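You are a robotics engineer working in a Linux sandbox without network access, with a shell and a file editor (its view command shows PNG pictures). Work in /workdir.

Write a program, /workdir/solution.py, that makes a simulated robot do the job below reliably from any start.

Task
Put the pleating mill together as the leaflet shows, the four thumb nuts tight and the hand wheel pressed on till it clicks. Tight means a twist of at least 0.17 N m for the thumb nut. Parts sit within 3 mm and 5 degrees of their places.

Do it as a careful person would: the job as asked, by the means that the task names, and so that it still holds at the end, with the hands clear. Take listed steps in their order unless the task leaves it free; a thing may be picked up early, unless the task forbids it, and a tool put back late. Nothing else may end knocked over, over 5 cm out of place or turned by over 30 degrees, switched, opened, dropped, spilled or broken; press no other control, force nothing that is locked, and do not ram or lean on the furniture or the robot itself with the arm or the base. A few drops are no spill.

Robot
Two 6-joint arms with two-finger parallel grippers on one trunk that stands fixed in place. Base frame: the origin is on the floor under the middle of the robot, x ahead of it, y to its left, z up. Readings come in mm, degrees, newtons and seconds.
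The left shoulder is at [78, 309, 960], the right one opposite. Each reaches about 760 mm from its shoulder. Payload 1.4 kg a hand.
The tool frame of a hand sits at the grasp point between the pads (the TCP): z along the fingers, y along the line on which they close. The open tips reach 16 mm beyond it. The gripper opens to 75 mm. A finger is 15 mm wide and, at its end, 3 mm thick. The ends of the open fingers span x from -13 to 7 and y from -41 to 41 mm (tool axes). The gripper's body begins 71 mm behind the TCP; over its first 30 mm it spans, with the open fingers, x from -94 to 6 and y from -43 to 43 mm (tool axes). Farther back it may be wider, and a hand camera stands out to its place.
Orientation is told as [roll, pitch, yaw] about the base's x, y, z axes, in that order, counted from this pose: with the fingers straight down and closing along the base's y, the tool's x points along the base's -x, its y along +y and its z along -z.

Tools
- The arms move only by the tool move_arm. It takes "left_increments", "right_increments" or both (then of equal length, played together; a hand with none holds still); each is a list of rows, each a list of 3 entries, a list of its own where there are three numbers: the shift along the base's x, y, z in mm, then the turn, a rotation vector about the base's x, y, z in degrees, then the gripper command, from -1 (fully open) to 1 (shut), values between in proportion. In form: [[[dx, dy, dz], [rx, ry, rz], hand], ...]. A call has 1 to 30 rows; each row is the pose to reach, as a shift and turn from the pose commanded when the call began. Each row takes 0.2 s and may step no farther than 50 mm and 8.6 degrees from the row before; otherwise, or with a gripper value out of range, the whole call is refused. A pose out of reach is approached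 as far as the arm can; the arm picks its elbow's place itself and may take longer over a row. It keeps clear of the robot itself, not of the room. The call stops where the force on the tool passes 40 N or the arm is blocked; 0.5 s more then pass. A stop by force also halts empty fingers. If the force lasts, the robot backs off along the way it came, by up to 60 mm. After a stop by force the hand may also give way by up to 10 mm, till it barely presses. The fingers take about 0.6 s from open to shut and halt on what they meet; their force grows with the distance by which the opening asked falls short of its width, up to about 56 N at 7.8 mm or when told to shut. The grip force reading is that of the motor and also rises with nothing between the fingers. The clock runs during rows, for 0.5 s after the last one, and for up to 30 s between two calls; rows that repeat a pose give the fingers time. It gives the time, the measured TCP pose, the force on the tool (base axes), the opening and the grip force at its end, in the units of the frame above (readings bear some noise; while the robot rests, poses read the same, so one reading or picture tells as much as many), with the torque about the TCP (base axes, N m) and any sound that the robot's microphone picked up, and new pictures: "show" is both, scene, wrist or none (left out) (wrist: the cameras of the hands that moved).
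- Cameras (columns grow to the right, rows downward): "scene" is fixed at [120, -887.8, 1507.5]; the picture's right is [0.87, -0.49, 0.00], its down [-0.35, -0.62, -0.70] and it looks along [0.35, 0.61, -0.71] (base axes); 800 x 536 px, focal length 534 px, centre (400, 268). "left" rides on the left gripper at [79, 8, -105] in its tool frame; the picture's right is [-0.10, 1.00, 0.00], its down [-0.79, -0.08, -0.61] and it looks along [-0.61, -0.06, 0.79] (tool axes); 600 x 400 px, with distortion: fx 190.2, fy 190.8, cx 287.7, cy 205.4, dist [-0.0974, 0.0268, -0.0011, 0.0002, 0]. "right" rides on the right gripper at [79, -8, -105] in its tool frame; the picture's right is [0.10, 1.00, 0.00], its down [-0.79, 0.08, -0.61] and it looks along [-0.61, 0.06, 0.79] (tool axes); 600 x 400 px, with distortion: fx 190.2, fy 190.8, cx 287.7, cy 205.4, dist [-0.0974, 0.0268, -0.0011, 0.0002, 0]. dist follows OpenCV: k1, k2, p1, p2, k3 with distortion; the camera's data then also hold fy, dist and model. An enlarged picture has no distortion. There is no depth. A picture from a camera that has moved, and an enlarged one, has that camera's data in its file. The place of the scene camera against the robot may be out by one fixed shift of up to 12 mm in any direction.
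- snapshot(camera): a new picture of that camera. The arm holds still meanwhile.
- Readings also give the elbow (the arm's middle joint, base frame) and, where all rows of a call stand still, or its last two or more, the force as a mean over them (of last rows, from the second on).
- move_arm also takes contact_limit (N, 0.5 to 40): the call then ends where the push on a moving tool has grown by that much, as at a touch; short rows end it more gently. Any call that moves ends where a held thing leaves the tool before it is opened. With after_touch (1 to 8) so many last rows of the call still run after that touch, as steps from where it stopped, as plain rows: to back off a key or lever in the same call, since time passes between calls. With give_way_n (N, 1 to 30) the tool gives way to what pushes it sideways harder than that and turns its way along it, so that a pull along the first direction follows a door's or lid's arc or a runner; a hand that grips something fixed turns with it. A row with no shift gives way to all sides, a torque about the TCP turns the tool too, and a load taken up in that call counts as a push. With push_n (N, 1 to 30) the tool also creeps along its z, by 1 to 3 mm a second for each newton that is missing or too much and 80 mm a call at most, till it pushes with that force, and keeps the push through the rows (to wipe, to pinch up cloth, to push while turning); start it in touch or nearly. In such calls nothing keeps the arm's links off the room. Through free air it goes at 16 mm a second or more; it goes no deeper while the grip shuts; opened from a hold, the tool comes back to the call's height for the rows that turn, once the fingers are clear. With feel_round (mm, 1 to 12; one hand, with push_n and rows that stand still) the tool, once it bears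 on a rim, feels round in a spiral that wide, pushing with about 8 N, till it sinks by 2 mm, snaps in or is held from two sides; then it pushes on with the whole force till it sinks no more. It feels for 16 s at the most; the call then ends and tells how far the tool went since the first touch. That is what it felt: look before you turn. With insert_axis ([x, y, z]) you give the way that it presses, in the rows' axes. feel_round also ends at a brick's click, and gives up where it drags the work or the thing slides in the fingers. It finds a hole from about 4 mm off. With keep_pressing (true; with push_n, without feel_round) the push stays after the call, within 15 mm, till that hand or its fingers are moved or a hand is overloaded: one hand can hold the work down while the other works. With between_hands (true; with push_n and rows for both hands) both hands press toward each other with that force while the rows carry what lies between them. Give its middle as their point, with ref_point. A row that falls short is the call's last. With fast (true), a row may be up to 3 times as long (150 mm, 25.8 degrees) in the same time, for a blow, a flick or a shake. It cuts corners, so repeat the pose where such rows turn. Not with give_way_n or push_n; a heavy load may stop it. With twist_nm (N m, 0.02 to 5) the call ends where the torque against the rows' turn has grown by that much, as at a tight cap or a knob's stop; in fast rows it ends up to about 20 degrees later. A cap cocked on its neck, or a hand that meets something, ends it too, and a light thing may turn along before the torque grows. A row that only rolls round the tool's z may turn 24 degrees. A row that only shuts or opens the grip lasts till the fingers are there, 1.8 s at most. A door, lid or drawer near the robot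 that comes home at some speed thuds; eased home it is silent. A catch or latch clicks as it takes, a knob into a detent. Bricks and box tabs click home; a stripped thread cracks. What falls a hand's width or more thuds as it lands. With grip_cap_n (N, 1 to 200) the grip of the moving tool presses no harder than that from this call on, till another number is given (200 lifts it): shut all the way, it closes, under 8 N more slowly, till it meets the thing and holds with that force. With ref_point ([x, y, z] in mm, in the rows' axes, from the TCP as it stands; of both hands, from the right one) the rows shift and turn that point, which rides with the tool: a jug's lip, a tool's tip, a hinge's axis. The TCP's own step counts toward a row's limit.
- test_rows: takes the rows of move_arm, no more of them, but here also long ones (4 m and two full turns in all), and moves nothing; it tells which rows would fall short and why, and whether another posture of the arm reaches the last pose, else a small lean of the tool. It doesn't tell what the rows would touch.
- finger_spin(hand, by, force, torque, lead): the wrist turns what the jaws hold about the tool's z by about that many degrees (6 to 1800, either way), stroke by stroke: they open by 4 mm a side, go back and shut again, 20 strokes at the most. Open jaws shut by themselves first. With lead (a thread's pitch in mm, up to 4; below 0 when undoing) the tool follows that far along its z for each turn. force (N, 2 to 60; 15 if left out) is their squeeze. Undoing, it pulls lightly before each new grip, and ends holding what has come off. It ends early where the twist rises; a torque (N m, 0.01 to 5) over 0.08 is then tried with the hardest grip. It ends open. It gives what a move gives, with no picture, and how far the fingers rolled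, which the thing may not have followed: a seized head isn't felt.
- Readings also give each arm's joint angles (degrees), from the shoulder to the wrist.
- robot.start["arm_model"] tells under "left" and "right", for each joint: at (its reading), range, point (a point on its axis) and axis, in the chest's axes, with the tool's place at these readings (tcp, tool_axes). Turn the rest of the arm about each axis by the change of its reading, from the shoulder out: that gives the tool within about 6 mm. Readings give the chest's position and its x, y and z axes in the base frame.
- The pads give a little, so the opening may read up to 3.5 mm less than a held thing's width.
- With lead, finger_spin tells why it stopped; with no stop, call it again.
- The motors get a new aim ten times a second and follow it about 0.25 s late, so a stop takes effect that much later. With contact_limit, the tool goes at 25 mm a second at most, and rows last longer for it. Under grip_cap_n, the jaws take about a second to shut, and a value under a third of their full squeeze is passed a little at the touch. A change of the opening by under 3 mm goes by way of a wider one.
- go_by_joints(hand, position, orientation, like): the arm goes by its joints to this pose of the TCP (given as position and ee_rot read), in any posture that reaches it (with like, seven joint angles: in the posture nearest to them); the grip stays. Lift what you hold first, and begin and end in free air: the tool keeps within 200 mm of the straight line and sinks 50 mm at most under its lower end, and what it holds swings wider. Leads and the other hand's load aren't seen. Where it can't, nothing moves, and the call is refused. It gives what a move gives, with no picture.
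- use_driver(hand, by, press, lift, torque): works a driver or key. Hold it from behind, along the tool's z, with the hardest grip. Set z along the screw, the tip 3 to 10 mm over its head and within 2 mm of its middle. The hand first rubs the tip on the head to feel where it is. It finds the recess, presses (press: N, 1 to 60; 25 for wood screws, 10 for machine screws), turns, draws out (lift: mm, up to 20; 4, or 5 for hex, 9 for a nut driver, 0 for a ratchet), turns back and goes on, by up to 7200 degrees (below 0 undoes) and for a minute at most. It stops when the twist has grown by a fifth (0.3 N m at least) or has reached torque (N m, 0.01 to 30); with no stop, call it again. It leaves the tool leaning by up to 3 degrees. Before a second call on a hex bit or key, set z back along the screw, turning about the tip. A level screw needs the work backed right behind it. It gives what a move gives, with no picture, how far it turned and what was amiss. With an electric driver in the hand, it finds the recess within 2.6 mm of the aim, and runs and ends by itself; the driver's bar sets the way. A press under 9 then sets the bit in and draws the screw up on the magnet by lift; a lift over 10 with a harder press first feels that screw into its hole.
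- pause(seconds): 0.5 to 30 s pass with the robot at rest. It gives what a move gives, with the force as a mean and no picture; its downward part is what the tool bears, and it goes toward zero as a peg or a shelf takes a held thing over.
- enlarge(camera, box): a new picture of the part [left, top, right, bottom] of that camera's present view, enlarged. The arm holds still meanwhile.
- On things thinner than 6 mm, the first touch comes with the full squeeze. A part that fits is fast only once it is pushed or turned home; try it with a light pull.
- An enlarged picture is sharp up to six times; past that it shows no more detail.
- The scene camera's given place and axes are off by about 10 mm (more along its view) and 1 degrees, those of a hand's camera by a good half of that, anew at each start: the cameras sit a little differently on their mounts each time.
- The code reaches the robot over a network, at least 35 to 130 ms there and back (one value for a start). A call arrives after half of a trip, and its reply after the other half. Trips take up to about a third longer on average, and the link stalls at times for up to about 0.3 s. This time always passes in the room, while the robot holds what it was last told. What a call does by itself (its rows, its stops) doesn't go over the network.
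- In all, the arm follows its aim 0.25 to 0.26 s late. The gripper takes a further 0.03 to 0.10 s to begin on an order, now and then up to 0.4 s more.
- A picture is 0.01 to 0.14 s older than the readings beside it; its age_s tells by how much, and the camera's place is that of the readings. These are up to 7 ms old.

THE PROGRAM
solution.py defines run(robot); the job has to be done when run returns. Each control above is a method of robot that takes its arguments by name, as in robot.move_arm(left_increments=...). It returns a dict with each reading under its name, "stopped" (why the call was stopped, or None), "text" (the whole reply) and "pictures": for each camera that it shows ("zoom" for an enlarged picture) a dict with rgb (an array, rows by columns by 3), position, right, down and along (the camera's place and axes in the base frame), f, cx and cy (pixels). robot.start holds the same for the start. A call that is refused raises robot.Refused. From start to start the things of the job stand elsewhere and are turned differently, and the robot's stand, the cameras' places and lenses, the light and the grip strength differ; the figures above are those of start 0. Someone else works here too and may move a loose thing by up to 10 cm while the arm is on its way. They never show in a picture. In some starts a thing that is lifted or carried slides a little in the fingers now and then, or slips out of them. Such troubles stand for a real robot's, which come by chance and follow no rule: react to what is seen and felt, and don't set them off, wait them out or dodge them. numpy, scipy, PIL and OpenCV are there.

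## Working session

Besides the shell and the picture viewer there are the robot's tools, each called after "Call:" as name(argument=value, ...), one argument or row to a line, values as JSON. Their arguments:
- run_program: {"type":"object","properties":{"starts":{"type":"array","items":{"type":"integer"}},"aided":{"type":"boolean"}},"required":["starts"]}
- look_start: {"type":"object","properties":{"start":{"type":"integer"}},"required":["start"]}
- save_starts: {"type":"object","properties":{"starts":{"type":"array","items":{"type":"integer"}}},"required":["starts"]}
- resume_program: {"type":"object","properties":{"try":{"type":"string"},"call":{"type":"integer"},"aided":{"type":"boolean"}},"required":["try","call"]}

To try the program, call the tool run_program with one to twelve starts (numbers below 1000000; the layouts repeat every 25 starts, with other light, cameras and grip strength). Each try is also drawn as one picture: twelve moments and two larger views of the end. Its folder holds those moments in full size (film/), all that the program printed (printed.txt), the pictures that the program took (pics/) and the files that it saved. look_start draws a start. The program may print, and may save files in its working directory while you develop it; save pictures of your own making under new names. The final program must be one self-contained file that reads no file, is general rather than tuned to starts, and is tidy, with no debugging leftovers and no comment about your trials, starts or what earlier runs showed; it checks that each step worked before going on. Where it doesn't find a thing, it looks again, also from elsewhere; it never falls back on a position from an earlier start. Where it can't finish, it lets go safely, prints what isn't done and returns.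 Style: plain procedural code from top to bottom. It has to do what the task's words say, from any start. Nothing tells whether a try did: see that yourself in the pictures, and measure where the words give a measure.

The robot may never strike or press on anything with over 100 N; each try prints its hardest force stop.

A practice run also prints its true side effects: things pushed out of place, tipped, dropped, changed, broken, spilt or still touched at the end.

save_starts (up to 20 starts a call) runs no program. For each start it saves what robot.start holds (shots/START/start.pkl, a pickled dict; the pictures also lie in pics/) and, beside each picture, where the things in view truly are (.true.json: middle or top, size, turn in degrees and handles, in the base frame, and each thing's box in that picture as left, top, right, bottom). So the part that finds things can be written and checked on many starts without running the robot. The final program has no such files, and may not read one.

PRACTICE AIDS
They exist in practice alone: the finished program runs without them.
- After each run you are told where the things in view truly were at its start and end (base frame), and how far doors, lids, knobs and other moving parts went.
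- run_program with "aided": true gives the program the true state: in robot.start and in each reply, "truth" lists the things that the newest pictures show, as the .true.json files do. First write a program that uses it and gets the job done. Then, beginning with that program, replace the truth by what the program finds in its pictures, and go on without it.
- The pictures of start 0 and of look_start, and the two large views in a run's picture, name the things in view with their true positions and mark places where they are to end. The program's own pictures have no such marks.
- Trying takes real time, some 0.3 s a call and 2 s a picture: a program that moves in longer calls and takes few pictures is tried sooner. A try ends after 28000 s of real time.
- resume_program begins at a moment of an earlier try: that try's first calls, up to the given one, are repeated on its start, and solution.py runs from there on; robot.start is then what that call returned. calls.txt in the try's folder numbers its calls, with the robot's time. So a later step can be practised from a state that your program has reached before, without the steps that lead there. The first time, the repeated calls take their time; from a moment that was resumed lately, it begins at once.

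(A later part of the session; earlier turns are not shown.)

```bash
cd /workdir; cat src/g_finding.py src/h_planning.py
```

```text
# ---------------------------------------------------------------- finding the parts
# A thing has a kind, a pose T and a state: loose, held, placed or fixed.

KINDS = {  # how many, colour, after how many degrees it looks the same again
    'rack': (1, 'wood', 360),
    'top plate': (1, 'red', 180),
    'spring': (4, 'blue', 0),
    'side guide': (2, 'green', 180),
    'pressure bar': (2, 'gold', 180),
    'feed block': (1, 'wood', 180),
    'tray': (1, 'white', 180),
    'thumb nut': (4, 'black', 0),
    'cheek': (2, 'grey', 180),
    'steel roller': (1, 'grey', 360),
    'brass roller': (1, 'gold', 180),
    'hand wheel': (1, 'black', 360),
}
ON_RACK = {'steel roller': (0, 0, 23), 'brass roller': (57.5, 0, 25), 'hand wheel': (-62, 0, 26.5)}
SURVEY = [('right', 490, -150, 24), ('right', 490, -440, 24), ('right', 400, -460, 10), ('right', 400, -130, 10),
          ('left', 400, 200, 10), ('left', 490, 150, 24), ('left', 490, 340, 24), ('left', 350, 330, 3), ('left', 350, 40, 3),
          ('right', 350, -290, 3), ('right', 540, -300, 32), ('right', 470, -580, 20), ('left', 520, 60, 32)]


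def solids(things):
    return [(SHAPES[thing['kind']], thing['T']) for thing in things]


def corners_of(thing):
    return apply(thing['T'], SHAPES[thing['kind']]['corners'])


def things_of(kind, *states):
    return [thing for thing in job['things'] if thing['kind'] == kind and (not states or thing['state'] in states)]


def others_than(*things):
    return [other for other in job['things'] if other['state'] != 'held' and all(other is not thing for thing in things)]


def missing_kinds():
    return [kind for kind in KINDS if len(things_of(kind)) < KINDS[kind][0]]


def silhouette(view, things, grow=0):
    mask = np.zeros(view['rgb'].shape[:2], np.uint8)
    for shape, T in things:
        for corners in shape['hulls']:
            points = apply(T, corners)
            if np.all((points - view['T'][:3, 3]) @ view['T'][:3, 2] > 10):
                cv2.fillConvexPoly(mask, cv2.convexHull(np.round(project(view, points) * 8).astype(np.int32)), 1, shift=3)
    return (cv2.dilate(mask, np.ones((2 * grow + 1,) * 2)) if grow else mask) > 0


def pixels_per_mm(view, p):
    return view['f'] / norm(p - view['T'][:3, 3])


def busy_mask(view):
    """Where there are edges, as opposed to the bare table."""
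    return np.clip(2.5 * cv2.blur(edge_strength(view)[0].max(0).clip(0), (5, 5)), 0, 1)


def likeness(view, kind, T, others):
    """How well the colours bear out that a part of this kind is at T: it fills its outline and ends there."""
    colour, part = KINDS[kind][1], [(SHAPES[kind], T)]
    mask, grow = colour_mask(view, colour), int(3 * pixels_per_mm(view, T[:3, 3])) + 2
    inside = silhouette(view, part) & ~silhouette(view, view['hand'] + [other for other in others if other[0] is not SHAPES['rack']], 2)
    around = silhouette(view, part, 2 * grow) & ~silhouette(view, part, grow)
    cover = mask[inside].mean() if inside.sum() > 30 else 0.6
    stray = (busy_mask(view) if colour == 'grey' else mask) * ~silhouette(view, view['hand'] + others, 2 * grow)
    spill = stray[around].mean() if around.any() else 0
    return min(cover / 0.6, 1) * (1 - spill)


def share_in_sight(view, shape, T, others):
    facing = ~hidden(view['T'][:3, 3], outline(view, shape['edges'], T)[0], [(shape, T)])
    return len(seen_edges(view, shape, T, others)) / max(facing.sum(), 1)


def spread_on_table(T, aside, around):
    """The stiffness of a fit that lets a part slide and turn on the table, but hardly rise or tip."""
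    R = np.kron(np.eye(2), T[:3, :3])
    return R.T @ np.diag(1 / np.square([aside, aside, 1, 0.3, 0.3, around])) @ R


def search(view, kind, T, reach, yaws, others):
    """The best pose of a part that is shifted along the table from T and turned by one of the yaws, and a score from 0 to 1."""
    shape, step = SHAPES[kind], max(reach / 7, 1.5)
    others = [other for other in others if norm(other[1][:2, 3] - T[:2, 3]) < 250]
    slack = int(np.clip(0.8 * step * pixels_per_mm(view, T[:3, 3]), 2, 7))
    poses = [pose(T[:3, 3], rz(yaw) @ T[:3, :3]) for yaw in yaws]
    T, _ = best_match(view, shape, poses, grid(span(reach, step), span(reach, step), [0]), others, slack)
    reaches = np.maximum(np.array([2.5, 2, 1.5, 1, 0.7, 0.5, 0.3]) * slack, 2)
    T, share, _ = fit_shape([view], shape, T, spread_on_table(T, 6, 8 if len(yaws) > 1 else 0.1), others, reaches)
    job['why'] = (share, share_in_sight(view, shape, T, others), likeness(view, kind, T, others))  # dev
    return T, share * min(share_in_sight(view, shape, T, others) / 0.6, 1) * likeness(view, kind, T, others)


def search_near(view, kind, T, others, reach=8):
    return search(view, kind, T, reach, span(reach, 4) if KINDS[kind][2] or lean_of(T) > 20 else [0], others)


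def candidates(view, kind, rest):
    """Where else a part of this kind may lie on the table as rest does, as (pose, score), the best first."""
    count, colour, period = KINDS[kind]
    others, size = solids(job['things']), np.ptp(apply(rest, SHAPES[kind]['corners']), axis=0)
    mask = colour_mask(view, colour) * ~silhouette(view, view['hand'] + others, 4) * (busy_mask(view) if colour == 'grey' else 1)
    places = peaks_on_plane(view, mask, TABLE + 0.6 * size[2], size.max() / 2, 0.12, 30)
    places = [p for p in places if 300 < p[0] < 770 and -700 < p[1] < 480][:count + (7 if colour == 'grey' else 2)]
    yaws = np.arange(0, max(period, 1), 10.0)
    found = [search(view, kind, shifted(rest, [p[0], p[1], TABLE]), 6 + size.max() / 5, yaws, others) for p in places]
    return sorted([one for one in found if one[1] > 0.22], key=lambda one: -one[1])


def look_at(hand, kind, T, around=14):
    corners = apply(T, SHAPES[kind]['corners'])
    return look(hand, box_corners(corners.min(0) - [around, around, 0], corners.max(0) + [around, around, 0]))


def is_taken(T):
    return any(norm(thing['T'][:3, 3] - T[:3, 3]) < 15 for thing in job['things'])


def confirm(hand, kind, T):
    """Takes a closer look at a candidate, and adds it to the things if it holds up."""
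    others = solids(job['things'])
    T, score = search_near(look_at(hand, kind, T, 28), kind, T, others, 5)
    say('confirm', kind, T[:3, 3], yaw_of(T), score, np.array(job['why']))  # dev
    if score > 0.36 and not is_taken(T):
        job['things'].append({'kind': kind, 'T': T, 'state': 'fixed' if kind == 'rack' else 'loose'})
        if kind == 'rack':
            job['things'] += [{'kind': name, 'T': T @ pose(p), 'state': 'loose'} for name, p in ON_RACK.items() if not things_of(name)]


def find_in_view(hand):
    view = look_wide(hand)
    for kind in missing_kinds():
        for T, score in candidates(view, kind, np.eye(4)) if kind not in ON_RACK else ():
            if kind in missing_kinds() and not is_taken(T):
                say('candidate', kind, T[:3, 3], score)  # dev
                confirm(hand, kind, T)


def survey():
    """Looks over the table till every part is found."""
    for hand, x, y, tilt in SURVEY:
        if missing_kinds():
            travel(hand, pose([x, y, 985], tool_turn(0, tilt)), FULL_OPENING)
            find_in_view(hand)
    return not missing_kinds()
# ---------------------------------------------------------------- keeping clear of things

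MAP_CORNER, MAP_SIZE = np.array([120, -850]), np.array([760, 1450])
MARGINS = (1.5, 3, 5, 8, 12)
CRUISE = TABLE + 72
ROBOT_STAND = box_corners([100, -430, 0], [160, 430, 862])


def surface_points(hulls, gap):
    points = []
    for corners in hulls:
        for a, b, c in corners[ConvexHull(corners).simplices]:
            n = int(3 * max(norm(b - a), norm(c - a), norm(c - b)) / gap) + 1
            shares = grid(np.arange(n + 1), np.arange(n + 1)) / n
            points.append(a + shares[shares.sum(1) < 1.001] @ [b - a, c - a])
    points = np.vstack([np.vstack(hulls)] + points)
    return points[np.unique(np.floor(points / gap), axis=0, return_index=True)[1]]


def hand_points(hand, opening):
    """Points all over the hand in the tool's frame; the fourth number picks the margin that each one needs."""
    if 'skin' not in arms[hand]:
        hulls = FINGERS[1]['hulls']
        finger = np.vstack([hulls[0], surface_points(hulls[:1], 4), surface_points(hulls[1:], 7)])
        palm = np.vstack([PALMS[hand]['corners'], surface_points(PALMS[hand]['hulls'], 9)])
        arms[hand]['skin'] = np.c_[finger, finger[:, 2] < -22], palm[palm[:, 2] > -140]
    finger, palm = arms[hand]['skin']
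    finger = finger + [0, opening / 2, 0, 0]
    return np.vstack([finger, finger * [1, -1, 1, 1], np.c_[palm, np.full(len(palm), 2)]])


def load_points(hand):
    """The same for the hand as it is now, with what it holds."""
    points, held = hand_points(hand, opening_of(hand)), arms[hand]['held']
    if held is not None:
        part = apply(held['grip'], surface_points(SHAPES[held['kind']]['hulls'], 6))
        points = np.vstack([points, np.c_[part, np.zeros(len(part))]])
    return points


def height_maps(things):
    """For each margin, how high a point has to be over each place to keep that far from the things."""
    ground = np.zeros(MAP_SIZE, np.float32)
    hulls = [ROBOT_STAND] + [apply(T, corners) for shape, T in solids(things) for corners in shape['hulls']]
    for points in sorted(hulls, key=lambda points: points[:, 2].max()):
        cells = np.round((points[:, :2] - MAP_CORNER)[:, ::-1] * 8).astype(np.int32)
        cv2.fillConvexPoly(ground, cv2.convexHull(cells), float(points[:, 2].max()), shift=3)
    discs = [cv2.getStructuringElement(cv2.MORPH_ELLIPSE, (2 * int(margin) + 1,) * 2) for margin in MARGINS]
    return np.array([cv2.dilate(ground, disc) + margin for disc, margin in zip(discs, MARGINS)])


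def headroom(poses, points, maps, levels=(0,), floor=TABLE + 2.4):
    """For each level of margins and each pose, how far the points could sink; below 0 they are too near to something."""
    poses, rooms = np.float32(poses).reshape(-1, 4, 4), []
    xyz, classes = np.float32(np.c_[points[:, :3], np.ones(len(points))].T), points[:, 3].astype(np.int32)
    for first in range(0, max(len(poses), 1), 300):
        x, y, z = (poses[first:first + 300, axis] @ xyz for axis in range(3))
        cells = (np.clip(x - MAP_CORNER[0] + 0.5, 0, MAP_SIZE[0] - 1).astype(np.int32) * MAP_SIZE[1]
                 + np.clip(y - MAP_CORNER[1] + 0.5, 0, MAP_SIZE[1] - 1).astype(np.int32))
        over_floor = (z - floor - 1.5 * classes).min(1)
        rooms.append([np.minimum((z - maps.ravel()[cells + np.minimum(classes + level, 4) * MAP_SIZE.prod()]).min(1), over_floor)
                      for level in levels])
    return np.concatenate(rooms, 1)


def raised(hand, T, height):
    """The pose T that much higher, tilted outward if the arm would not reach it otherwise."""
    wanted, angle = min(room_to_move(hand, T), 12), np.radians(bearing(hand, T[:3, 3]))
    poses = np.array([pose(T[:3, 3] + [0, 0, height], turn([tilt * np.sin(angle), -tilt * np.cos(angle), 0]) @ T[:3, :3])
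                      for tilt in range(20)])
    return poses[np.argmax(np.minimum(room_to_move(hand, poses), wanted))]


def swing(hand, A, B):
    """Rows from A to B along which each joint turns evenly."""
    a, b = joints_for(hand, A)[0], joints_for(hand, B)[0]
    way = [chain(hand, a + (b - a) * share)[0] for share in np.linspace(0, 1, 13)]
    count = int(12 * np.max(np.divide([distance(*pair) for pair in zip(way[:-1], way[1:])], [44, 7.8]))) + 1
    return [chain(hand, a + (b - a) * share)[0] for share in eased(count, 4 if count > 2 else 2)]


def travel(hand, goal, opening=None):
    """Goes up, over everything and down to the goal; the other arm gets out of the way first."""
    other = HANDS[hand == 'right']
    if not arms[other].get('parked', True):
        park(other)
    arms[hand].update(parked=False, told=None)
    start, maps = tool_pose(hand), height_maps(others_than())
    opening = arms[hand]['opening'] if opening is None else opening
    points = np.vstack([load_points(hand), hand_points(hand, opening)])
    floor = CRUISE if distance(start, goal)[0] > 70 else TABLE + 15
    lifts = np.maximum(-headroom([start, goal], points, maps, (3,), floor)[0], 0)
    for _ in range(12):
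        A, B = raised(hand, start, lifts[0]), raised(hand, goal, lifts[1])
        over = swing(hand, A, B)
        rooms = headroom(over, points, maps, (3,), floor - 12)[0]
        if rooms.min() > -1:
            break
        share = (rooms.argmin() + 0.5) / len(over)
        lifts += (3 - rooms.min()) * np.minimum(2 * np.array([1 - share, share]), 1)
    up = straight(start, A) if lifts[0] > 1 else []
    down = straight(B, goal) if lifts[1] > 1 else []
    return follow(hand, up + over + down, [arms[hand]['opening']] * len(up) + [opening] * len(over + down))


def park(hand):
    travel(hand, pose([330, 400 * SIDE[hand], 960], tool_turn(10 * SIDE[hand], 5)))
    arms[hand]['parked'] = True


# ---------------------------------------------------------------- choosing grasps
# A part is gripped by one of its boxes: middle, half sizes, and the axes along which the fingers may close.
# A box without depth stands for the side of a cylinder.

GRIP_BOXES = {
    'cheek': [((x, 0, 29), (13.8, 9, 29), 'yz') for x in (-21.2, 21.2)] + [((x, 0, 52), (13.8, 9, 6), 'x') for x in (-21.2, 21.2)],
    'steel roller': [((0, 0, 0), (12.7, 30, 0), 'x')],
    'brass roller': [((0, 0, 0), (12.7, 30, 0), 'x')],
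    'feed block': [((0, 0, 18), (27.8, 29, 18), 'xyz')],
    'side guide': [((0, 0, 8), (23, 6, 8), 'xyz')],
    'tray': [((0, 0, 11), (20.5, 27.5, 10.5), 'y'), ((0, 0, 11), (25, 23, 10.5), 'x')],
    'pressure bar': [((0, 0, 6), (35, 9, 6), 'xyz')],
    'spring': [((0, 0, 10), (0, 7.5, 10), 'y'), ((0, 0, 10), (5, 5, 10), 'z')],
    'top plate': [((0, 0, 14), (0, 7.5, 10), 'y')],
    'thumb nut': [((0, 0, 10.5), (0, 11.6, 5.5), 'y'), ((0, 0, 8), (5, 5, 8), 'z')],
    'hand wheel': [((0, 0, 0), (20.3, 9, 0), 'x'), ((0, 0, 0), (14, 9, 14), 'y')],
}
HALF_TURNS = [np.eye(4), pose(R=rz(180))]
ROLLS = [pose(R=ry(angle)) for angle in span(36, 6)]
SPINS = [pose(R=rz(angle)) for angle in range(0, 360, 10)]
SYMMETRIES = {'spring': SPINS, 'thumb nut': SPINS, 'steel roller': ROLLS, 'hand wheel': ROLLS,
              'brass roller': [A @ B for A in HALF_TURNS for B in ROLLS]}
ENTRIES = {  # how high over its seat a part first meets the mill, and from how high it may slide home by itself
    'cheek': (102, 0), 'steel roller': (39, 15), 'brass roller': (16, 7.5), 'feed block': (46, 5), 'side guide': (10, 0), 'tray': (6, 25),
    'pressure bar': (44, 0), 'spring': (32, 0), 'top plate': (12, 0), 'thumb nut': (2, 0), 'hand wheel': (2, 0)}
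GRASPS = {}


def penetrates(shape, points, depth=0.0):
    """For each set of points, whether one of them lies in the shape."""
    result = np.zeros(len(points), bool)
    low, high = shape['corners'].min(0) - 2, shape['corners'].max(0) + 2
    row, column = np.nonzero(np.all((points > low) & (points < high), -1))
    for planes in shape['solids']:
        result[row[(points[row, column] @ planes[:, :3].T + planes[:, 3]).max(1) < -depth]] = True
    return result


def box_grasps(middle, half, axis, up):
    """Tool poses that close on the box along this axis from above, and what speaks against each."""
    y = np.eye(3)[axis]
    frame = pose(middle, np.c_[np.cross(y, up), y, up])
    a, width, b = np.abs(frame[:3, :3].T @ half) * [1, 2, 1]
    face = grid(np.linspace(-a, a, int(a) + 1), [0], np.linspace(-b, b, int(b * (1 if a else 2)) + 1))
    choices = grid(span(a + 3, 6 if a > 8 else 3), np.arange(max(-b - 9, b - 26) + 1.5, b - 3, 2.5), span(48, 4), [0, 180])
    poses = np.array([pose([u, 0, w], tool_turn(0, tilt) @ rz(flip)) @ pose([0, 0, -16]) for u, w, tilt, flip in choices])
    x, _, z = np.einsum('nji,npj->inp', poses[:, :3, :3], face - poses[:, None, :3, 3])
    touch = (x > -7.5) & (x < 6) & (np.abs(z) < 16)
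    count = np.maximum(touch.sum(1), 1)
    mid_x, mid_z = (x * touch).sum(1) / count, (z * touch).sum(1) / count
    spread = np.sqrt((touch * ((x - mid_x[:, None]) ** 2 + (z - mid_z[:, None]) ** 2)).sum(1) / count)
    depth = np.minimum(16 - mid_z, 1.3 * np.minimum(6 - mid_x, mid_x + 7.5))
    keep = (spread > 1.6) & (depth > 2.4) & (choices[:, 2] * np.cos(np.radians(choices[:, 3])) > -38)
    return frame @ poses[keep], np.full(keep.sum(), width), 10 / spread[keep] + 14 / depth[keep] + max(width - 60, 0) / 2 + 1.5 * (axis == 0 and 0 < b < 10)


def grasps_of(kind, up=(0, 0, 1)):
    """All grasps on a part whose axis up points upward, as tool poses in its frame, widths and costs."""
    key, shape = (kind, tuple(up)), SHAPES[kind]
    if key not in GRASPS:
        found = [box_grasps(middle, np.array(half), 'xyz'.index(axis), np.array(up, float))
                 for middle, half, axes in GRIP_BOXES[kind] for axis in axes if not up['xyz'.index(axis)]]
        poses, widths, costs = (np.concatenate(column) for column in zip(*found))
        if kind == 'top plate':
            poses, widths, costs = np.concatenate([spin @ poses for spin in SPINS[:18]]), np.tile(widths, 18), np.tile(costs, 18)
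        lever = poses[:, :3, 3] + 8 * poses[:, :3, 2] - shape['corners'].mean(0)
        costs = costs + 0.04 * norm(np.cross(lever, up))
        lowest = ((poses[:, :3, :3] @ FINGERS[1]['hulls'][0].T + poses[:, :3, 3:]).transpose(0, 2, 1) @ up).min(1)
        costs[lowest < (shape['corners'] @ up).min() + 2.5] = np.inf
        keep = np.zeros(len(poses), bool)
        for width in np.unique(widths):
            points, rows = hand_points('right', width + 3.5), np.flatnonzero((widths == width) & np.isfinite(costs))
            points = np.c_[points[points[:, 2] > -75, :3], np.ones(np.sum(points[:, 2] > -75))]
            for some in np.array_split(rows, len(rows) // 500 + 1):
                keep[some] = ~penetrates(shape, (poses[some, :3] @ points.T).transpose(0, 2, 1), -1.2)
        GRASPS[key] = poses[keep], widths[keep], costs[keep]
    return GRASPS[key]


def tilt_of(T):
    return np.degrees(np.arccos(np.clip(-T[..., 2, 2], -1, 1)))


def reach_costs(hand, poses, rise=0.0):
    """What speaks against each tool pose as far as the arm goes; with rise it has to move well there and that much higher."""
    room = room_to_move(hand, poses)
    if rise:
        room = np.minimum(room, room_to_move(hand, poses + pose([0, 0, rise]) - np.eye(4))) - 4
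    tilt = tilt_of(poses)
    cost = 0.025 * tilt + (0.01 if rise else 0.004) * np.maximum(tilt - 26, 0) ** 2 + 0.008 * np.maximum(26 - room, 0) ** 2
    return np.where((room >= 0) & (tilt < 56), cost + 1.5 * np.abs(poses[..., 2, 1]), np.inf)


def crowding_costs(hand, poses, widths, maps, gaps):
    """What speaks against each tool pose as far as the things around go, and the opening that suits there."""
    costs, openings = np.full(len(poses), np.inf), np.zeros(len(poses))
    for width in np.unique(widths):
        for gap, penalty in gaps:
            rows, opening = np.flatnonzero((widths == width) & (costs > penalty)), min(width + 2 * gap, FULL_OPENING)
            free = headroom(poses[rows], hand_points(hand, opening), maps, (0, 1, 2)) >= 0
            cost = penalty + np.array([np.inf, 3, 1, 0])[free.sum(0)]
            openings[rows] = np.where(cost < costs[rows], opening, openings[rows])
            costs[rows] = np.minimum(cost, costs[rows])
    return costs, openings


def best_grasp(hand, grasps, sites, limit=np.inf):
    """The cheapest grasp that works at every site. A site offers several part poses, each at a cost of its own.

    Gives the cost, the grasp, its width, and for each site the tool's pose and opening."""
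    poses, widths, costs = grasps
    tools = [site['tools'] if 'tools' in site else np.array(site['poses'])[:, None] @ poses for site in sites]
    tables = [reach_costs(hand, tool, site['rise']) + np.reshape(site['costs'], (-1, 1)) for tool, site in zip(tools, sites)]
    for T in sites[0].get('shunned', ()):
        tables[0] += 4 * (norm((tools[0] - T)[..., :3, 3]) + 50 * norm((tools[0] - T)[..., :3, 2]) < 16)
    openings = [np.full(table.shape, np.nan) for table in tables]
    while True:
        choices, totals = [table.argmin(0) for table in tables], costs + sum(table.min(0) for table in tables)
        order = np.argsort(totals)[:150]
        order = order[totals[order] < limit]
        if not len(order):
            return None
        k = order[0]
        if not any(np.isnan(opening[choice[k], k]) for opening, choice in zip(openings, choices)):
            return {'cost': totals[k], 'hand': hand, 'grasp': poses[k], 'width': widths[k],
                    'tools': [tool[choice[k], k] for tool, choice in zip(tools, choices)],
                    'openings': [opening[choice[k], k] for opening, choice in zip(openings, choices)]}
        for site, tool, table, opening, choice in zip(sites, tools, tables, openings, choices):
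            some = order[np.isnan(opening[choice[order], order]) & np.isfinite(sum(table.min(0)[order] for table in tables))]
            extra, opening[choice[some], some] = crowding_costs(hand, tool[choice[some], some], widths[some], site['maps'], site['gaps'])
            table[choice[some], some] += extra


def cheapest(plans):
    return min([plan for plan in plans if plan], key=lambda plan: plan['cost'], default=None)


def pick_site(thing):
    poses = [thing['T'] @ same for same in SYMMETRIES.get(thing['kind'], HALF_TURNS)]
    return {'poses': poses, 'costs': 0, 'rise': 0, 'maps': height_maps(others_than(thing)), 'gaps': ((10, 0), (5, 1)),
            'shunned': thing.get('shunned', [])}


def seat_site(kind, seat):
    """The seat, and for parts that find the last of the way by themselves also places above it."""
    entry, drop = ENTRIES[kind]
    heights, sames = np.arange(0, drop + 1, 2.5), SYMMETRIES.get(kind, HALF_TURNS)
    poses = [shifted(job['mill'] @ seat @ same, [0, 0, height]) for height in heights for same in sames]
    return {'poses': poses, 'costs': np.repeat(0.3 * heights, len(sames)), 'rise': entry + 10,
            'maps': height_maps(others_than()), 'gaps': ((4, 0), (2.5, 0.7))}


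def free_places(thing, hands):
    """Open places on the table that both of the hands reach with ease."""
    radius = norm(SHAPES[thing['kind']]['corners'][:, :2]).max()
    room = cv2.distanceTransform(np.uint8(height_maps(others_than(thing))[0] < TABLE), cv2.DIST_L2, 5)
    places = grid(np.arange(315 + radius, 560, 8), np.arange(-560, 240, 8.0))
    room = room[tuple((places - MAP_CORNER).astype(int).T)] - radius
    far = np.max([norm(places - arm_axis(hand)[:2]) for hand in hands], 0)
    merit, chosen = np.where(room > 10, np.minimum(room, 50) - 0.3 * np.maximum(np.abs(far - 420) - 50, 0), -np.inf), []
    while len(chosen) < 5 and np.isfinite(merit.max()):
        chosen.append(places[merit.argmax()])
        merit[norm(places - chosen[-1]) < 45] = -np.inf
    return chosen


def stage_site(thing, hand, final):
    """Places to put the part down, each at the cost of taking it up from there with the final grasp."""
    poses = np.array([pose([x, y, TABLE], rz(yaw)) for x, y in free_places(thing, {hand, final['hand']}) for yaw in range(0, 360, 15)])
    site = pick_site(thing)
    tools = poses @ final['grasp']
    costs = reach_costs(final['hand'], tools) + crowding_costs(final['hand'], tools, np.full(len(tools), final['width']), site['maps'], site['gaps'])[0]
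    period = (KINDS[thing['kind']][2] or 15) // 15
    costs = np.repeat(costs.reshape(-1, 24 // period, period).min(1)[:, None], 24 // period, 1).ravel()
    return dict(site, shunned=[], poses=poses[np.isfinite(costs)], costs=costs[np.isfinite(costs)], gaps=((6, 0), (3, 1)))


def askew_site(thing, grasps):
    """Picks in which the pads meet the part at a slant and turn it their way as they close."""
    site = pick_site(thing)
    tools = (np.array(site['poses'])[:, None] @ grasps[0])[:, None]
    slants = grid(span(45, 15) if KINDS[thing['kind']][2] else [0], span(20, 10))
    pads, level = tools[..., :3, 3] + 8 * tools[..., :3, 2], np.cross(tools[..., :3, 1], [0, 0, 1])
    turns = slants[:, 0, None, None] * np.array([0, 0, 1]) + slants[:, 1, None, None] * level
    R = Rotation.from_rotvec(turns.reshape(-1, 3), degrees=True).as_matrix().reshape(*turns.shape, 3) @ tools[..., :3, :3]
    tools = np.repeat(tools, len(slants), 1)
    tools[..., :3, :3], tools[..., :3, 3] = R, pads - 8 * R[..., 2]
    return dict(site, tools=tools.reshape(-1, *tools.shape[2:]), costs=np.tile(2 + np.abs(slants) @ [0.04, 0.12], len(tools)),
                maps=height_maps(others_than()), gaps=((11, 0), (18, 0.2), (28, 0.4), (6, 1)))


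def relay_plan(hand, thing, final, limit, askew):
    """Brings the part to where the final grasp can take it."""
    grasps = grasps_of(thing['kind'])
    if norm(thing['T'][:2, 3] - arm_axis(hand)[:2]) > 740:
        return None
    if askew:
        grasps = [column[(tilt_of(grasps[0]) > 20) & (grasps[0][:, 2, 0] < 0)] for column in grasps]
    site = askew_site(thing, grasps) if askew else pick_site(thing)
    tools = site['tools'] if askew else np.array(site['poses'])[:, None] @ grasps[0]
    keep, stage = np.isfinite(reach_costs(hand, tools).min(0)), stage_site(thing, hand, final)
    if not keep.any() or not len(stage['poses']):
        return None
    return best_grasp(hand, [column[keep] for column in grasps], [dict(site, tools=tools[:, keep]), stage], limit)


def plan_step(kind, seat):
    """The best way to get a part of this kind toward its seat: straight there, or first to a better place on the table."""
    grasps, site = grasps_of(kind), seat_site(kind, seat)
    final = cheapest(best_grasp(hand, grasps, [site]) for hand in HANDS)
    if final is None:
        return None
    best, limit = None, np.inf
    things = sorted(things_of(kind, 'loose'), key=lambda thing: norm(thing['T'][:2, 3] - arm_axis(final['hand'])[:2]))
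    for thing in things:
        for hand in HANDS:
            plan = best_grasp(hand, grasps, [pick_site(thing), site], limit)
            if plan:
                best, limit = dict(plan, thing=thing, direct=True), plan['cost']
    for askew, least in ((False, 5), (True, 10)):
        for thing in things:
            for hand in HANDS:
                extra = final['cost'] - 2 + 6 * thing.get('relays', 0)
                plan = relay_plan(hand, thing, final, limit - extra, askew) if limit - extra > least else None
                if plan:
                    best, limit = dict(plan, thing=thing, direct=False, askew=askew), plan['cost'] + extra
    return best
```

```bash
cd /workdir; cat src/f_calibration.py; cat build.py; ls dev runs; cat dev/hooks.py 2>/dev/null; cat dev/show.py dev/dv.py
```

```text
# ---------------------------------------------------------------- pictures

def camera_mount(hand, errors=None):
    """The camera's pose in the tool's frame."""
    return nudged(np.eye(4), (arms[hand]['errors'] if errors is None else errors)[10:16]) @ arms[hand]['mount']


def refresh(view):
    """Places a view by the present calibration."""
    tool = true_pose(view['by'], view['joints'])
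    view.update(tool=tool, T=tool @ camera_mount(view['by']), hand=finger_things(tool, view['opening']) + [(GRIPPER_BODY, tool)])
    return view


def enlarged(hand, box):
    reply = job['robot'].enlarge(camera=hand, box=[int(round(edge)) for edge in box])
    job['last'] = reply  # dev
    picture, arm = reply['pictures']['zoom'], arms[hand]
    view = make_view(picture['rgb'], None, picture['f'], picture['cx'], picture['cy'])
    drift = distance(picture_pose(picture) @ inv(arm['mount']), chain(hand, arm['read'])[0])[0]
    view.update(by=hand, joints=arm['read'], opening=opening_of(hand), drift=drift)
    return refresh(view)


def steady_view(hand, box):
    view = enlarged(hand, box)
    if view['drift'] > 2.5:
        say('drift', view['drift'])  # dev
        wait(0.8)
        view = enlarged(hand, box)
    return view


def look(hand, points, margin=6):
    """An enlarged picture from the hand's camera that shows these points."""
    lens = arms[hand]['lens']
    c = apply(inv(tool_pose(hand) @ camera_mount(hand)), points)
    xy = np.clip(c[:, :2] / np.maximum(c[:, 2:], 5), -1.5, 1.5)
    r2 = np.sum(xy ** 2, 1, keepdims=True)
    pixels = xy * (1 + lens['dist'][0] * r2 + lens['dist'][1] * r2 ** 2) * lens['f'] + [lens['cx'], lens['cy']]
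    size = np.array(lens['rgb'].shape[1::-1], float)
    half = size / 2 * np.clip(np.max((np.ptp(pixels, axis=0) + 2 * margin) / size), 1 / 6, 0.62)
    middle = np.clip((pixels.min(0) + pixels.max(0)) / 2, half, size - half)
    return steady_view(hand, np.r_[middle - half, middle + half])


def look_wide(hand):
    """The part of the camera's view that lies before the finger tips."""
    lens = arms[hand]['lens']
    return steady_view(hand, np.array([-0.79, -1, 0.79, 0.05]) * lens['f'] + [lens['cx'], lens['cy']] * 2)


def colour_mask(view, colour):
    """How much each pixel is of this colour, with the table taken as grey."""
    if 'hsv' not in view:
        rgb = cv2.GaussianBlur(view['rgb'].astype(np.float32), (0, 0), 0.8) + 2
        few = rgb[::6, ::6].reshape(-1, 3)
        plain = few[(np.ptp(few, axis=1) < 0.27 * few.max(1)) & (few.max(1) > 75)]
        view['hsv'] = cv2.cvtColor(rgb / np.float32(np.median(plain, 0) if len(plain) > 50 else 150), cv2.COLOR_RGB2HSV)
    hue, saturation, value = view['hsv'].transpose(2, 0, 1)
    if colour in HUES:
        middle, spread, least = HUES[colour]
        return np.clip(1.5 - np.abs(wrap(hue - middle)) / spread, 0, 1) * np.clip((saturation - least) / 0.12 + 0.5, 0, 1)
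    low, high = GREYS[colour]
    level = np.clip(np.minimum(value - low, high - value) / 0.1 + 0.5, 0, 1)
    return level * np.clip(((0.33 if colour == 'black' else 0.2) - saturation) / 0.1 + 0.5, 0, 1)


HUES = {'red': (357, 13, 0.35), 'wood': (25, 11, 0.28), 'gold': (42, 13, 0.38), 'green': (140, 28, 0.3), 'blue': (220, 22, 0.4)}
GREYS = {'black': (-1, 0.56), 'grey': (0.45, 9), 'white': (1.1, 9)}


def mask_view(view, mask):
    """The view with a mask in place of its picture."""
    plain = make_view(np.dstack([mask * 255] * 3).astype(np.uint8), view['T'], view['f'], view['cx'], view['cy'])
    return dict(plain, hand=view['hand'])


def peaks_on_plane(view, mask, height, radius, least, count):
    """The places at this height round which the mask is densest."""
    xs, ys = np.arange(240, 800, 2.0), np.arange(-800, 560, 2.0)
    points = grid(xs, ys, [height])
    pixels = project(view, points)
    inside = in_picture(view, pixels, 0) & ((points - view['T'][:3, 3]) @ view['T'][:3, 2] > 20)
    plane = sample(mask.astype(np.float32), pixels.reshape(len(xs), len(ys), 2)) * inside.reshape(len(xs), len(ys))
    plane = cv2.GaussianBlur(plane, (0, 0), radius / 3)
    tops = np.flatnonzero((plane >= cv2.dilate(plane, np.ones((int(radius) | 1,) * 2))) & (plane > least))
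    return points[tops[np.argsort(-plane.ravel()[tops])[:count]]]


def best_match(view, shape, poses, moves, others=(), slack=2):
    """Of the poses, each shifted by each of the moves, the one that matches best, and its score."""
    scores = np.array([match_poses(view, shape, T, moves, others, slack) for T in poses])
    k, m = np.unravel_index(scores.argmax(), scores.shape)
    return shifted(poses[k], moves[m]), scores[k, m]


# ---------------------------------------------------------------- calibration

USUAL_ERRORS = np.r_[-0.4, -0.4, 0.6, 0, 0, 0, 0.04, -0.02, 0.4, 0.1, 0.6, np.zeros(8)]
ERROR_SPREAD = np.r_[0.7, 0.6, 0.6, 3.5, 3, 3, 0.03, 0.05, 0.2, 0.4, 0.6, 0.3, 0.4, 0.12, 0.12, 0.15, 3, 2, 2]


def fit_camera_mount(views):
    """How the camera sits against its given place, from pictures of the fingers at several openings."""
    views = [dict(view, T=arms[view['by']]['mount'], hand=[]) for view in views]
    shapes = [finger_outline(view['opening']) for view in views]
    T = np.eye(4)
    for reach, step, slack in ((16, 1.6, 4), (3, 0.6, 1)):
        moves = grid(*[span(reach, step)] * 3)
        scores = sum(match_poses(view, shape, T, moves, slack=slack, limit=40) for view, shape in zip(views, shapes))
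        T = shifted(T, moves[scores.argmax()])
    T, share, _ = fit_shape(views, shapes, T, [8, 8, 8, 0.5, 0.5, 0.5], reaches=(8, 6, 5, 5, 4, 4, 3, 3, 2.5, 2, 2, 2))
    return offset(T, np.eye(4)), share


def find_base(view, guesses, yaws):
    """The base near one of the guessed places, in a view that may be some degrees off."""
    red = cv2.morphologyEx(colour_mask(view, 'red'), cv2.MORPH_CLOSE, np.ones((9, 9)))
    red = mask_view(view, cv2.morphologyEx(red, cv2.MORPH_OPEN, np.ones((13, 13))))
    shape = SHAPES['base']
    rim = dict(shape, edges=shape['edges'][shape['edges'][:, 2] < -1])
    best, score = None, 0
    for p in guesses:
        T, _ = best_match(red, rim, [pose(p, rz(yaw)) for yaw in yaws], grid(span(42, 3.5), span(42, 3.5), [0]), slack=5)
        T = fit_shape([red], rim, T, [20, 20, 20, 4, 4, 5], reaches=(20, 15, 12, 10, 8, 6, 4))[0]
        for reaches in ((14, 12, 10, 8, 6, 4, 3, 3, 2, 2), (6, 5, 4, 3, 3, 2, 2)):
            fitted, share, count = fit_shape([view], shape, T, [20, 20, 20, 5, 5, 5], reaches=reaches)
            if share * min(count / 330, 1) > score:
                best, score = fitted, share * min(count / 330, 1)
        if score > 0.55:
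            break
    return best, score


def red_places(view):
    return list(peaks_on_plane(view, colour_mask(view, 'red'), BASE_TOP, 60, 0.3, 3))


def calibrate():
    """The errors of both arms and the mill's place that best explain all sightings of the base."""
    hands = [hand for hand in HANDS if any(sighting[0] == hand for sighting in job['sightings'])]
    spread = np.concatenate([[200, 200, 50]] + [ERROR_SPREAD for _ in hands])
    place = [*job['mill'][:2, 3], yaw_of(job['mill'])]
    prior = np.concatenate([place] + [USUAL_ERRORS + np.r_[np.zeros(10), arms[hand]['mount error'], 0, 0, 0] for hand in hands])

    def misses(x):
        mill, rows = pose([x[0], x[1], BASE_TOP], rz(x[2])), []
        for hand, errors in zip(hands, x[3:].reshape(-1, 19)):
            mount, shift = camera_mount(hand, errors), shift_of(hand, errors)
            rows += [offset(mill, shifted(chain(hand, bent(hand, q, errors))[0], shift) @ mount @ seen) / np.repeat([0.6, 0.14], 3)
                     for by, q, seen in job['sightings'] if by == hand]
        return np.r_[np.ravel(rows), (x - prior) / spread]

    start = np.concatenate([place] + [arms[hand]['errors'] for hand in hands])
    result = least_squares(misses, start, x_scale=spread, loss='soft_l1', f_scale=2.5, ftol=1e-4, max_nfev=15)
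    job['mill'] = pose([result.x[0], result.x[1], BASE_TOP], rz(result.x[2]))
    for hand, errors in zip(hands, result.x[3:].reshape(-1, 19)):
        arms[hand].update(errors=errors, shift=shift_of(hand, errors))
    job['misses'] = result.fun[:-len(start)].reshape(-1, 6)  # dev


def note_sighting(view, T):
    job['sightings'].append((view['by'], view['joints'], inv(view['T']) @ T))
    calibrate()


def viewpoints(hand, target, ranges, tilts=(0, 12, 24, 36)):
    """Tool poses well within reach from which the target lies before the finger tips, at one of these ranges."""
    poses = []
    for yaw, tilt, side, reach in grid([-60, -30, 0, 30, 60], tilts, [-18, 0, 18], ranges):
        R = rz(bearing(hand, target)) @ rx(side) @ ry(-tilt) @ rz(yaw) @ DOWN
        poses.append(pose(target - R @ (arms[hand]['mount'][:3, 3] + ry(-17) @ [0, 0, reach]), R))
    poses = np.array(poses)
    return poses[(room_to_move(hand, poses) > 22) & (poses[:, 2, 3] > BASE_TOP + POST_TOP + 60)]


def calibrate_arm(hand, wanted):
    """Looks at the base from postures that differ as much as they can."""
    used, good = [], 0
    while good < wanted and len(used) < 2 * wanted:
        poses = viewpoints(hand, job['mill'][:3, 3], (285, 340))
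        joints = joints_for(hand, poses)[0]
        if used:
            k = np.argmax(np.min([norm((joints - q) * [2, 1, 1, 1, 1, 0.5]) for q in used], 0))
        else:
            k = np.argmin(norm(joints - np.median(joints, 0)))
        used.append(joints[k])
        move(hand, [poses[k]], opening=FULL_OPENING)
        wait(0.5)
        view = look(hand, apply(job['mill'], SHAPES['base']['corners']), 6 if good > 1 else 22)
        T, share = find_base(view, [job['mill'][:3, 3]] + red_places(view), yaw_of(job['mill']) + span(9, 3))
        say('sighting', hand, share, offset(job['mill'], T))  # dev
        if share > 0.42:
            note_sighting(view, T)
            good += 1
    return good >= 3
"""python build.py [final] [stop=N] [from=RUNDIR:CALL] [extra dev files...] -> solution.py"""
import glob, sys, re, pickle, zlib, base64
final = 'final' in sys.argv
opts = dict(a.split('=') for a in sys.argv[1:] if '=' in a)
text = '\n\n'.join(open(f).read().strip('\n') + '\n' for f in sorted(glob.glob('/workdir/src/[a-z]_*.py')))
if final:
    text = ''.join(l for l in text.splitlines(True) if not l.rstrip().endswith('# dev'))
else:
    text += '\nSTOP = %s\ndef resumed(): assemble()\n' % opts.get('stop', 99)
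    for f in sys.argv[1:]:
        if '=' not in f: text += '\n\n' + open(f).read()
    if 'from' in opts:
        d, n = opts['from'].split(':')
        L = pickle.load(open(glob.glob('/workdir/runs/%s*/log.pkl' % d)[0], 'rb'))
        print({k: v[0] for k, v in L['states'].items()})
        text += '\nRESUME = (%d, %r)\n' % (int(n), base64.b64encode(zlib.compress(L['states'][int(n)][1])))
    text += open('/workdir/dev/hooks.py').read()
compile(text, 'solution.py', 'exec')
open('/workdir/solution.py', 'w').write(text)
print(len(text.splitlines()), 'lines')
dev:
base0.py
basefit.pkl
basefit2.pkl
dv.py
fitbase.py
geo1.py
geo2.py
geo3.py
geo4.py
geo5.py
hooks.py
kin0.py
kin5.pkl
kinfit.py
kinfit2.py
lib0.py
meas0.py
mont.py
mounts.pkl
show.py
survey.pkl
t_base.py
t_det.py
t_fingers.py
t_kin3.py
t_kin4.py
t_kin5.py
t_kin6.py
t_plan.py
t_stiff.py
t_stiff2.py
t_stiff3.py
trk.py
true_mill.pkl
x_calib.py
x_k.py
x_load.py
x_raw.py
x_repeat.py
x_settle.py

runs:
001_start0
003_start0
004_start0
005_start0
006_start0
006_start1
006_start10
006_start11
006_start2
006_start3
006_start4
006_start5
006_start6
006_start7
006_start8
006_start9
007_start1
007_start11
007_start4
007_start9
008_start1
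009_start1
010_start1
010_start10
010_start4
010_start7
011_start4
012_start25
012_start26
012_start27
012_start28
012_start29
012_start30
012_start31
012_start32
012_start33
012_start34
012_start35
012_start36
013_start36
014_start36
015_start27
016_start27
017_start27
018_start27
019_start27
020_start27
021_start27
022_start26
022_start28
022_start29
022_start36


# ---- development hooks
import pickle, time, traceback, copy, base64, zlib
np.set_printoptions(precision=2, suppress=True, linewidth=200)
LOG = {'views': [], 'states': {}, 'calls': []}
_T0 = time.time()
_SAY = open('say.txt', 'w')
def say(*a):
    print('%4.0f c%d v%d' % (job['reply']['t'], len(LOG['calls']) + LOG.get('first', 0), len(LOG['views'])), *[('%.2f' % x if isinstance(x, (float, np.floating)) else x) for x in a], file=_SAY, flush=True)
def _slim(x):
    if isinstance(x, dict): return {k: _slim(v) for k, v in x.items() if k not in ('robot', 'last', 'pictures', 'tone', 'hsv', 'strength', 'hand', 'text', 'truth', 'arm_model') and not (k == 'rgb' and 'dist' not in x)}
    if isinstance(x, list): return [_slim(v) for v in x]
    return copy.deepcopy(x)
def mark(name):
    n = len(LOG['calls']) + LOG.get('first', 0)
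    slim = {h: dict({k: v for k, v in a.items() if k != 'skin'}, lens=dict(a['lens'], rgb=np.zeros((400, 600, 0), 'u1'))) for h, a in arms.items()}
    LOG['states'][n] = (name, pickle.dumps((slim, {k: (_slim(v) if k == 'reply' else v) for k, v in job.items() if k not in ('robot', 'last')})))
    say('MARK', name)
    pickle.dump(LOG, open('log.pkl', 'wb'))
class _Robot:
    def __init__(self, robot):
        self._r, self.start, self.Refused = robot, robot.start, robot.Refused
    def __getattr__(self, name):
        def call(**k):
            reply = getattr(self._r, name)(**k)
            LOG['calls'].append((name, dict(k), _slim(reply), reply.get('text')))
            if name != 'enlarge' and (reply.get('stopped') or reply.get('sound') or reply.get('sounds')): say('!!', name, reply.get('stopped'), reply.get('sound'), reply.get('sounds'))
            return reply
        return call
_enlarged = enlarged
def enlarged(hand, box):
    v = _enlarged(hand, box)
    m = {k: v[k] for k in ('T', 'f', 'cx', 'cy', 'by', 'joints', 'opening', 'tool')}
    m.update(t=job['reply']['t'], n=len(LOG['views']), truth=job['last'].get('truth'), drift=v['drift'], things=copy.deepcopy(job.get('things', [])), held=copy.deepcopy(arms[hand]['held']), mill=job.get('mill'), fits=[])
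    LOG['views'].append(m); v['n'] = m['n']
    return v
_fit_shape = fit_shape
def fit_shape(views, shape, T, *a, **k):
    r = _fit_shape(views, shape, T, *a, **k)
    name = [n for n, s in SHAPES.items() if s is shape]
    for v in views:
        if name and 'n' in v: LOG['views'][v['n']]['fits'].append((name[0], r[0], r[1], T))
    return r
_run = run
def run(robot):
    robot = _Robot(robot)
    try:
        if 'RESUME' in globals():
            a, j = pickle.loads(zlib.decompress(base64.b64decode(RESUME[1])))
            arms.update(a); job.update(j); job['robot'] = robot; LOG['first'] = RESUME[0]
            resumed()
        else:
            _run(robot)
    except Exception:
        traceback.print_exc(); traceback.print_exc(file=_SAY)
    LOG.update(arms=arms, job={k: v for k, v in job.items() if k not in ('robot', 'reply', 'last')})
    pickle.dump(LOG, open('log.pkl', 'wb'))
    print('wall %.0f cpu %.0f views %d' % (time.time() - _T0, time.process_time(), len(LOG['views'])))
    _SAY.close()
"""python dev/show.py RUN n n n ... [raw] : views with the last fits drawn (v numbers as in say.txt, i.e. 1-based)"""
exec(open('/workdir/dev/dv.py').read())
d=glob.glob('/workdir/runs/%s*'%sys.argv[1])[0]; L=load_run(d); ims=[]
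for a in sys.argv[2:]:
    if not a.isdigit(): continue
    v=get_view(L,int(a)-1); last={}
    for name,T,s,T0 in v.get('fits',[]): last[name]=T
    img=draw(v,[] if 'raw' in sys.argv else [(SHAPES[k],T) for k,T in last.items()],sc=2)
    cv2.putText(img,a,(8,40),0,1.3,(255,0,0),3); ims.append(img)
n=len(ims); save(ims,1 if n==1 else 2 if n<=4 else 3,W=(1000,660) if n==1 else (660,440) if n<=4 else (480,320))
import sys, pickle, glob, time
import numpy as np
np.set_printoptions(precision=2,suppress=True,linewidth=200)
for f in sorted(glob.glob('/workdir/src/[a-y]_*.py')): exec(compile(open(f).read(),f,'exec'))
from PIL import Image
def picview(p,T=None):
    if T is None:
        R=np.c_[p['right'],p['down'],p['along']]; u,_,v=np.linalg.svd(R); T=pose(p['position'],u@v)
    return make_view(p['rgb'],T,p['f'],p['cx'],p['cy'])
def draw(view,items,others=(),sc=2,img=None):
    if img is None: img=cv2.resize(view['rgb'],None,fx=sc,fy=sc,interpolation=cv2.INTER_CUBIC)
    for i,(sh,T) in enumerate(items):
        k=seen_edges(view,sh,T,list(others)+[it for j,it in enumerate(items) if j!=i])
        if not len(k): continue
        _,px,_=outline(view,sh['edges'][k],T)
        for u in (px+.5)*sc-.5: cv2.circle(img,(int(u[0]*16),int(u[1]*16)),14,[(0,255,0),(255,255,0),(0,255,255),(255,0,255)][i%4],-1,cv2.LINE_AA,4)
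    return img
def crop(img,view,sh,T,sc=2,m=15):
    u=(project(view,apply(T,sh['corners']))+.5)*sc
    a=np.maximum(u.min(0)-m,0).astype(int); b=(u.max(0)+m).astype(int); return img[a[1]:max(b[1],a[1]+2),a[0]:max(b[0],a[0]+2)]
def save(ims,cols=2,out='/workdir/pics/m.png',W=None):
    ims=[m for m in ims if m.size]
    if W: ims=[cv2.resize(m,None,fx=min(W[0]/m.shape[1],W[1]/m.shape[0]),fy=min(W[0]/m.shape[1],W[1]/m.shape[0]),interpolation=cv2.INTER_AREA) for m in ims]
    w=max(m.shape[1] for m in ims);h=max(m.shape[0] for m in ims)
    O=np.zeros((h*((len(ims)+cols-1)//cols),w*cols,3),'u1')
    for i,m in enumerate(ims): O[i//cols*h:i//cols*h+m.shape[0],i%cols*w:i%cols*w+m.shape[1]]=m
    Image.fromarray(O).save(out)
def fit_geo(build,G,names,obs,iters=5,reach=(4,3,2.5,2,2),spread=(20,20,20,10,10,10),verbose=True):
    """obs: list of [view,T,others]"""
    G=dict(G)
    for it in range(iters):
        rc=reach[min(it,len(reach)-1)]
        sh=build(G); dsh=[build({**G,n:G[n]+1e-3}) for n in names]
        A=np.eye(len(names))*1.0; b=np.zeros(len(names)); ss=[]
        for o in obs:
            v,T,others=o
            T,s,n=fit_shape([v],sh,T,np.array(spread,float),others,reaches=(rc,rc,rc)); o[1]=T; ss.append(s)
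            k=seen_edges(v,sh,T,others)
            if len(k)<10: continue
            P,px,nr=outline(v,sh['edges'][k],T); gap,w=find_edges(v,px,nr,rc); w=w/(1+(gap/(.35*rc))**2)**2
            J=pixel_rates(v,P,nr,T)
            D=np.array([np.sum((outline(v,d['edges'][k],T)[1]-px)*nr,1)/1e-3 if len(d['edges'])==len(sh['edges']) else 0*gap for d in dsh]).T
            H=J.T@(J*w[:,None])+np.diag(1/np.square(spread)); Pm=lambda X: X-J@np.linalg.solve(H,J.T@(X*(w[:,None] if X.ndim>1 else w)))
            D2=Pm(D); A+=D2.T@(D2*w[:,None]); b+=D2.T@(w*gap)
        d=np.linalg.solve(A,b)*1.3
        for n,x in zip(names,d): G[n]+=x
        if verbose and (it==iters-1): print('share %.3f'%np.mean(ss),{n:round(float(G[n]),2) for n in names})
    return G
def load_run(d):
    """returns LOG with views holding pictures; installs arms/job"""
    L=pickle.load(open(d+'/log.pkl','rb'))
    if 'arms' in L: arms.update(L['arms']); job.update(L['job'])
    else:
        a,j=pickle.loads(L['states'][max(L['states'])][1]); arms.update(a); job.update(j)
    L['files']=sorted(glob.glob(d+'/pics/*_zoom.png'),key=lambda f:int(f.split('/')[-1].split('_')[0]))[-len(L['views']):]
    return L
def get_view(L,n,fresh=False):
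    m=L['views'][n]; v=dict(m); v.update(make_view(np.array(Image.open(L['files'][n]).convert('RGB')),m['T'],m['f'],m['cx'],m['cy']))
    if fresh: return refresh(v)
    v['hand']=finger_things(v['tool'],v['opening'])+[(GRIPPER_BODY,v['tool'])]
    return v

def recal(L):
    """recalibrate an old log under the present model"""
    for h in HANDS:
        arms[h]['errors']=np.r_[arms[h]['errors'][:16],0,0,0]; arms[h]['shift']=np.zeros(3)
    job['sightings']=[s for s in job['sightings'] if joints_for(s[0],chain(s[0],s[1])[0])[1]>22 or s[0]=='left']
    calibrate(); calibrate()
```

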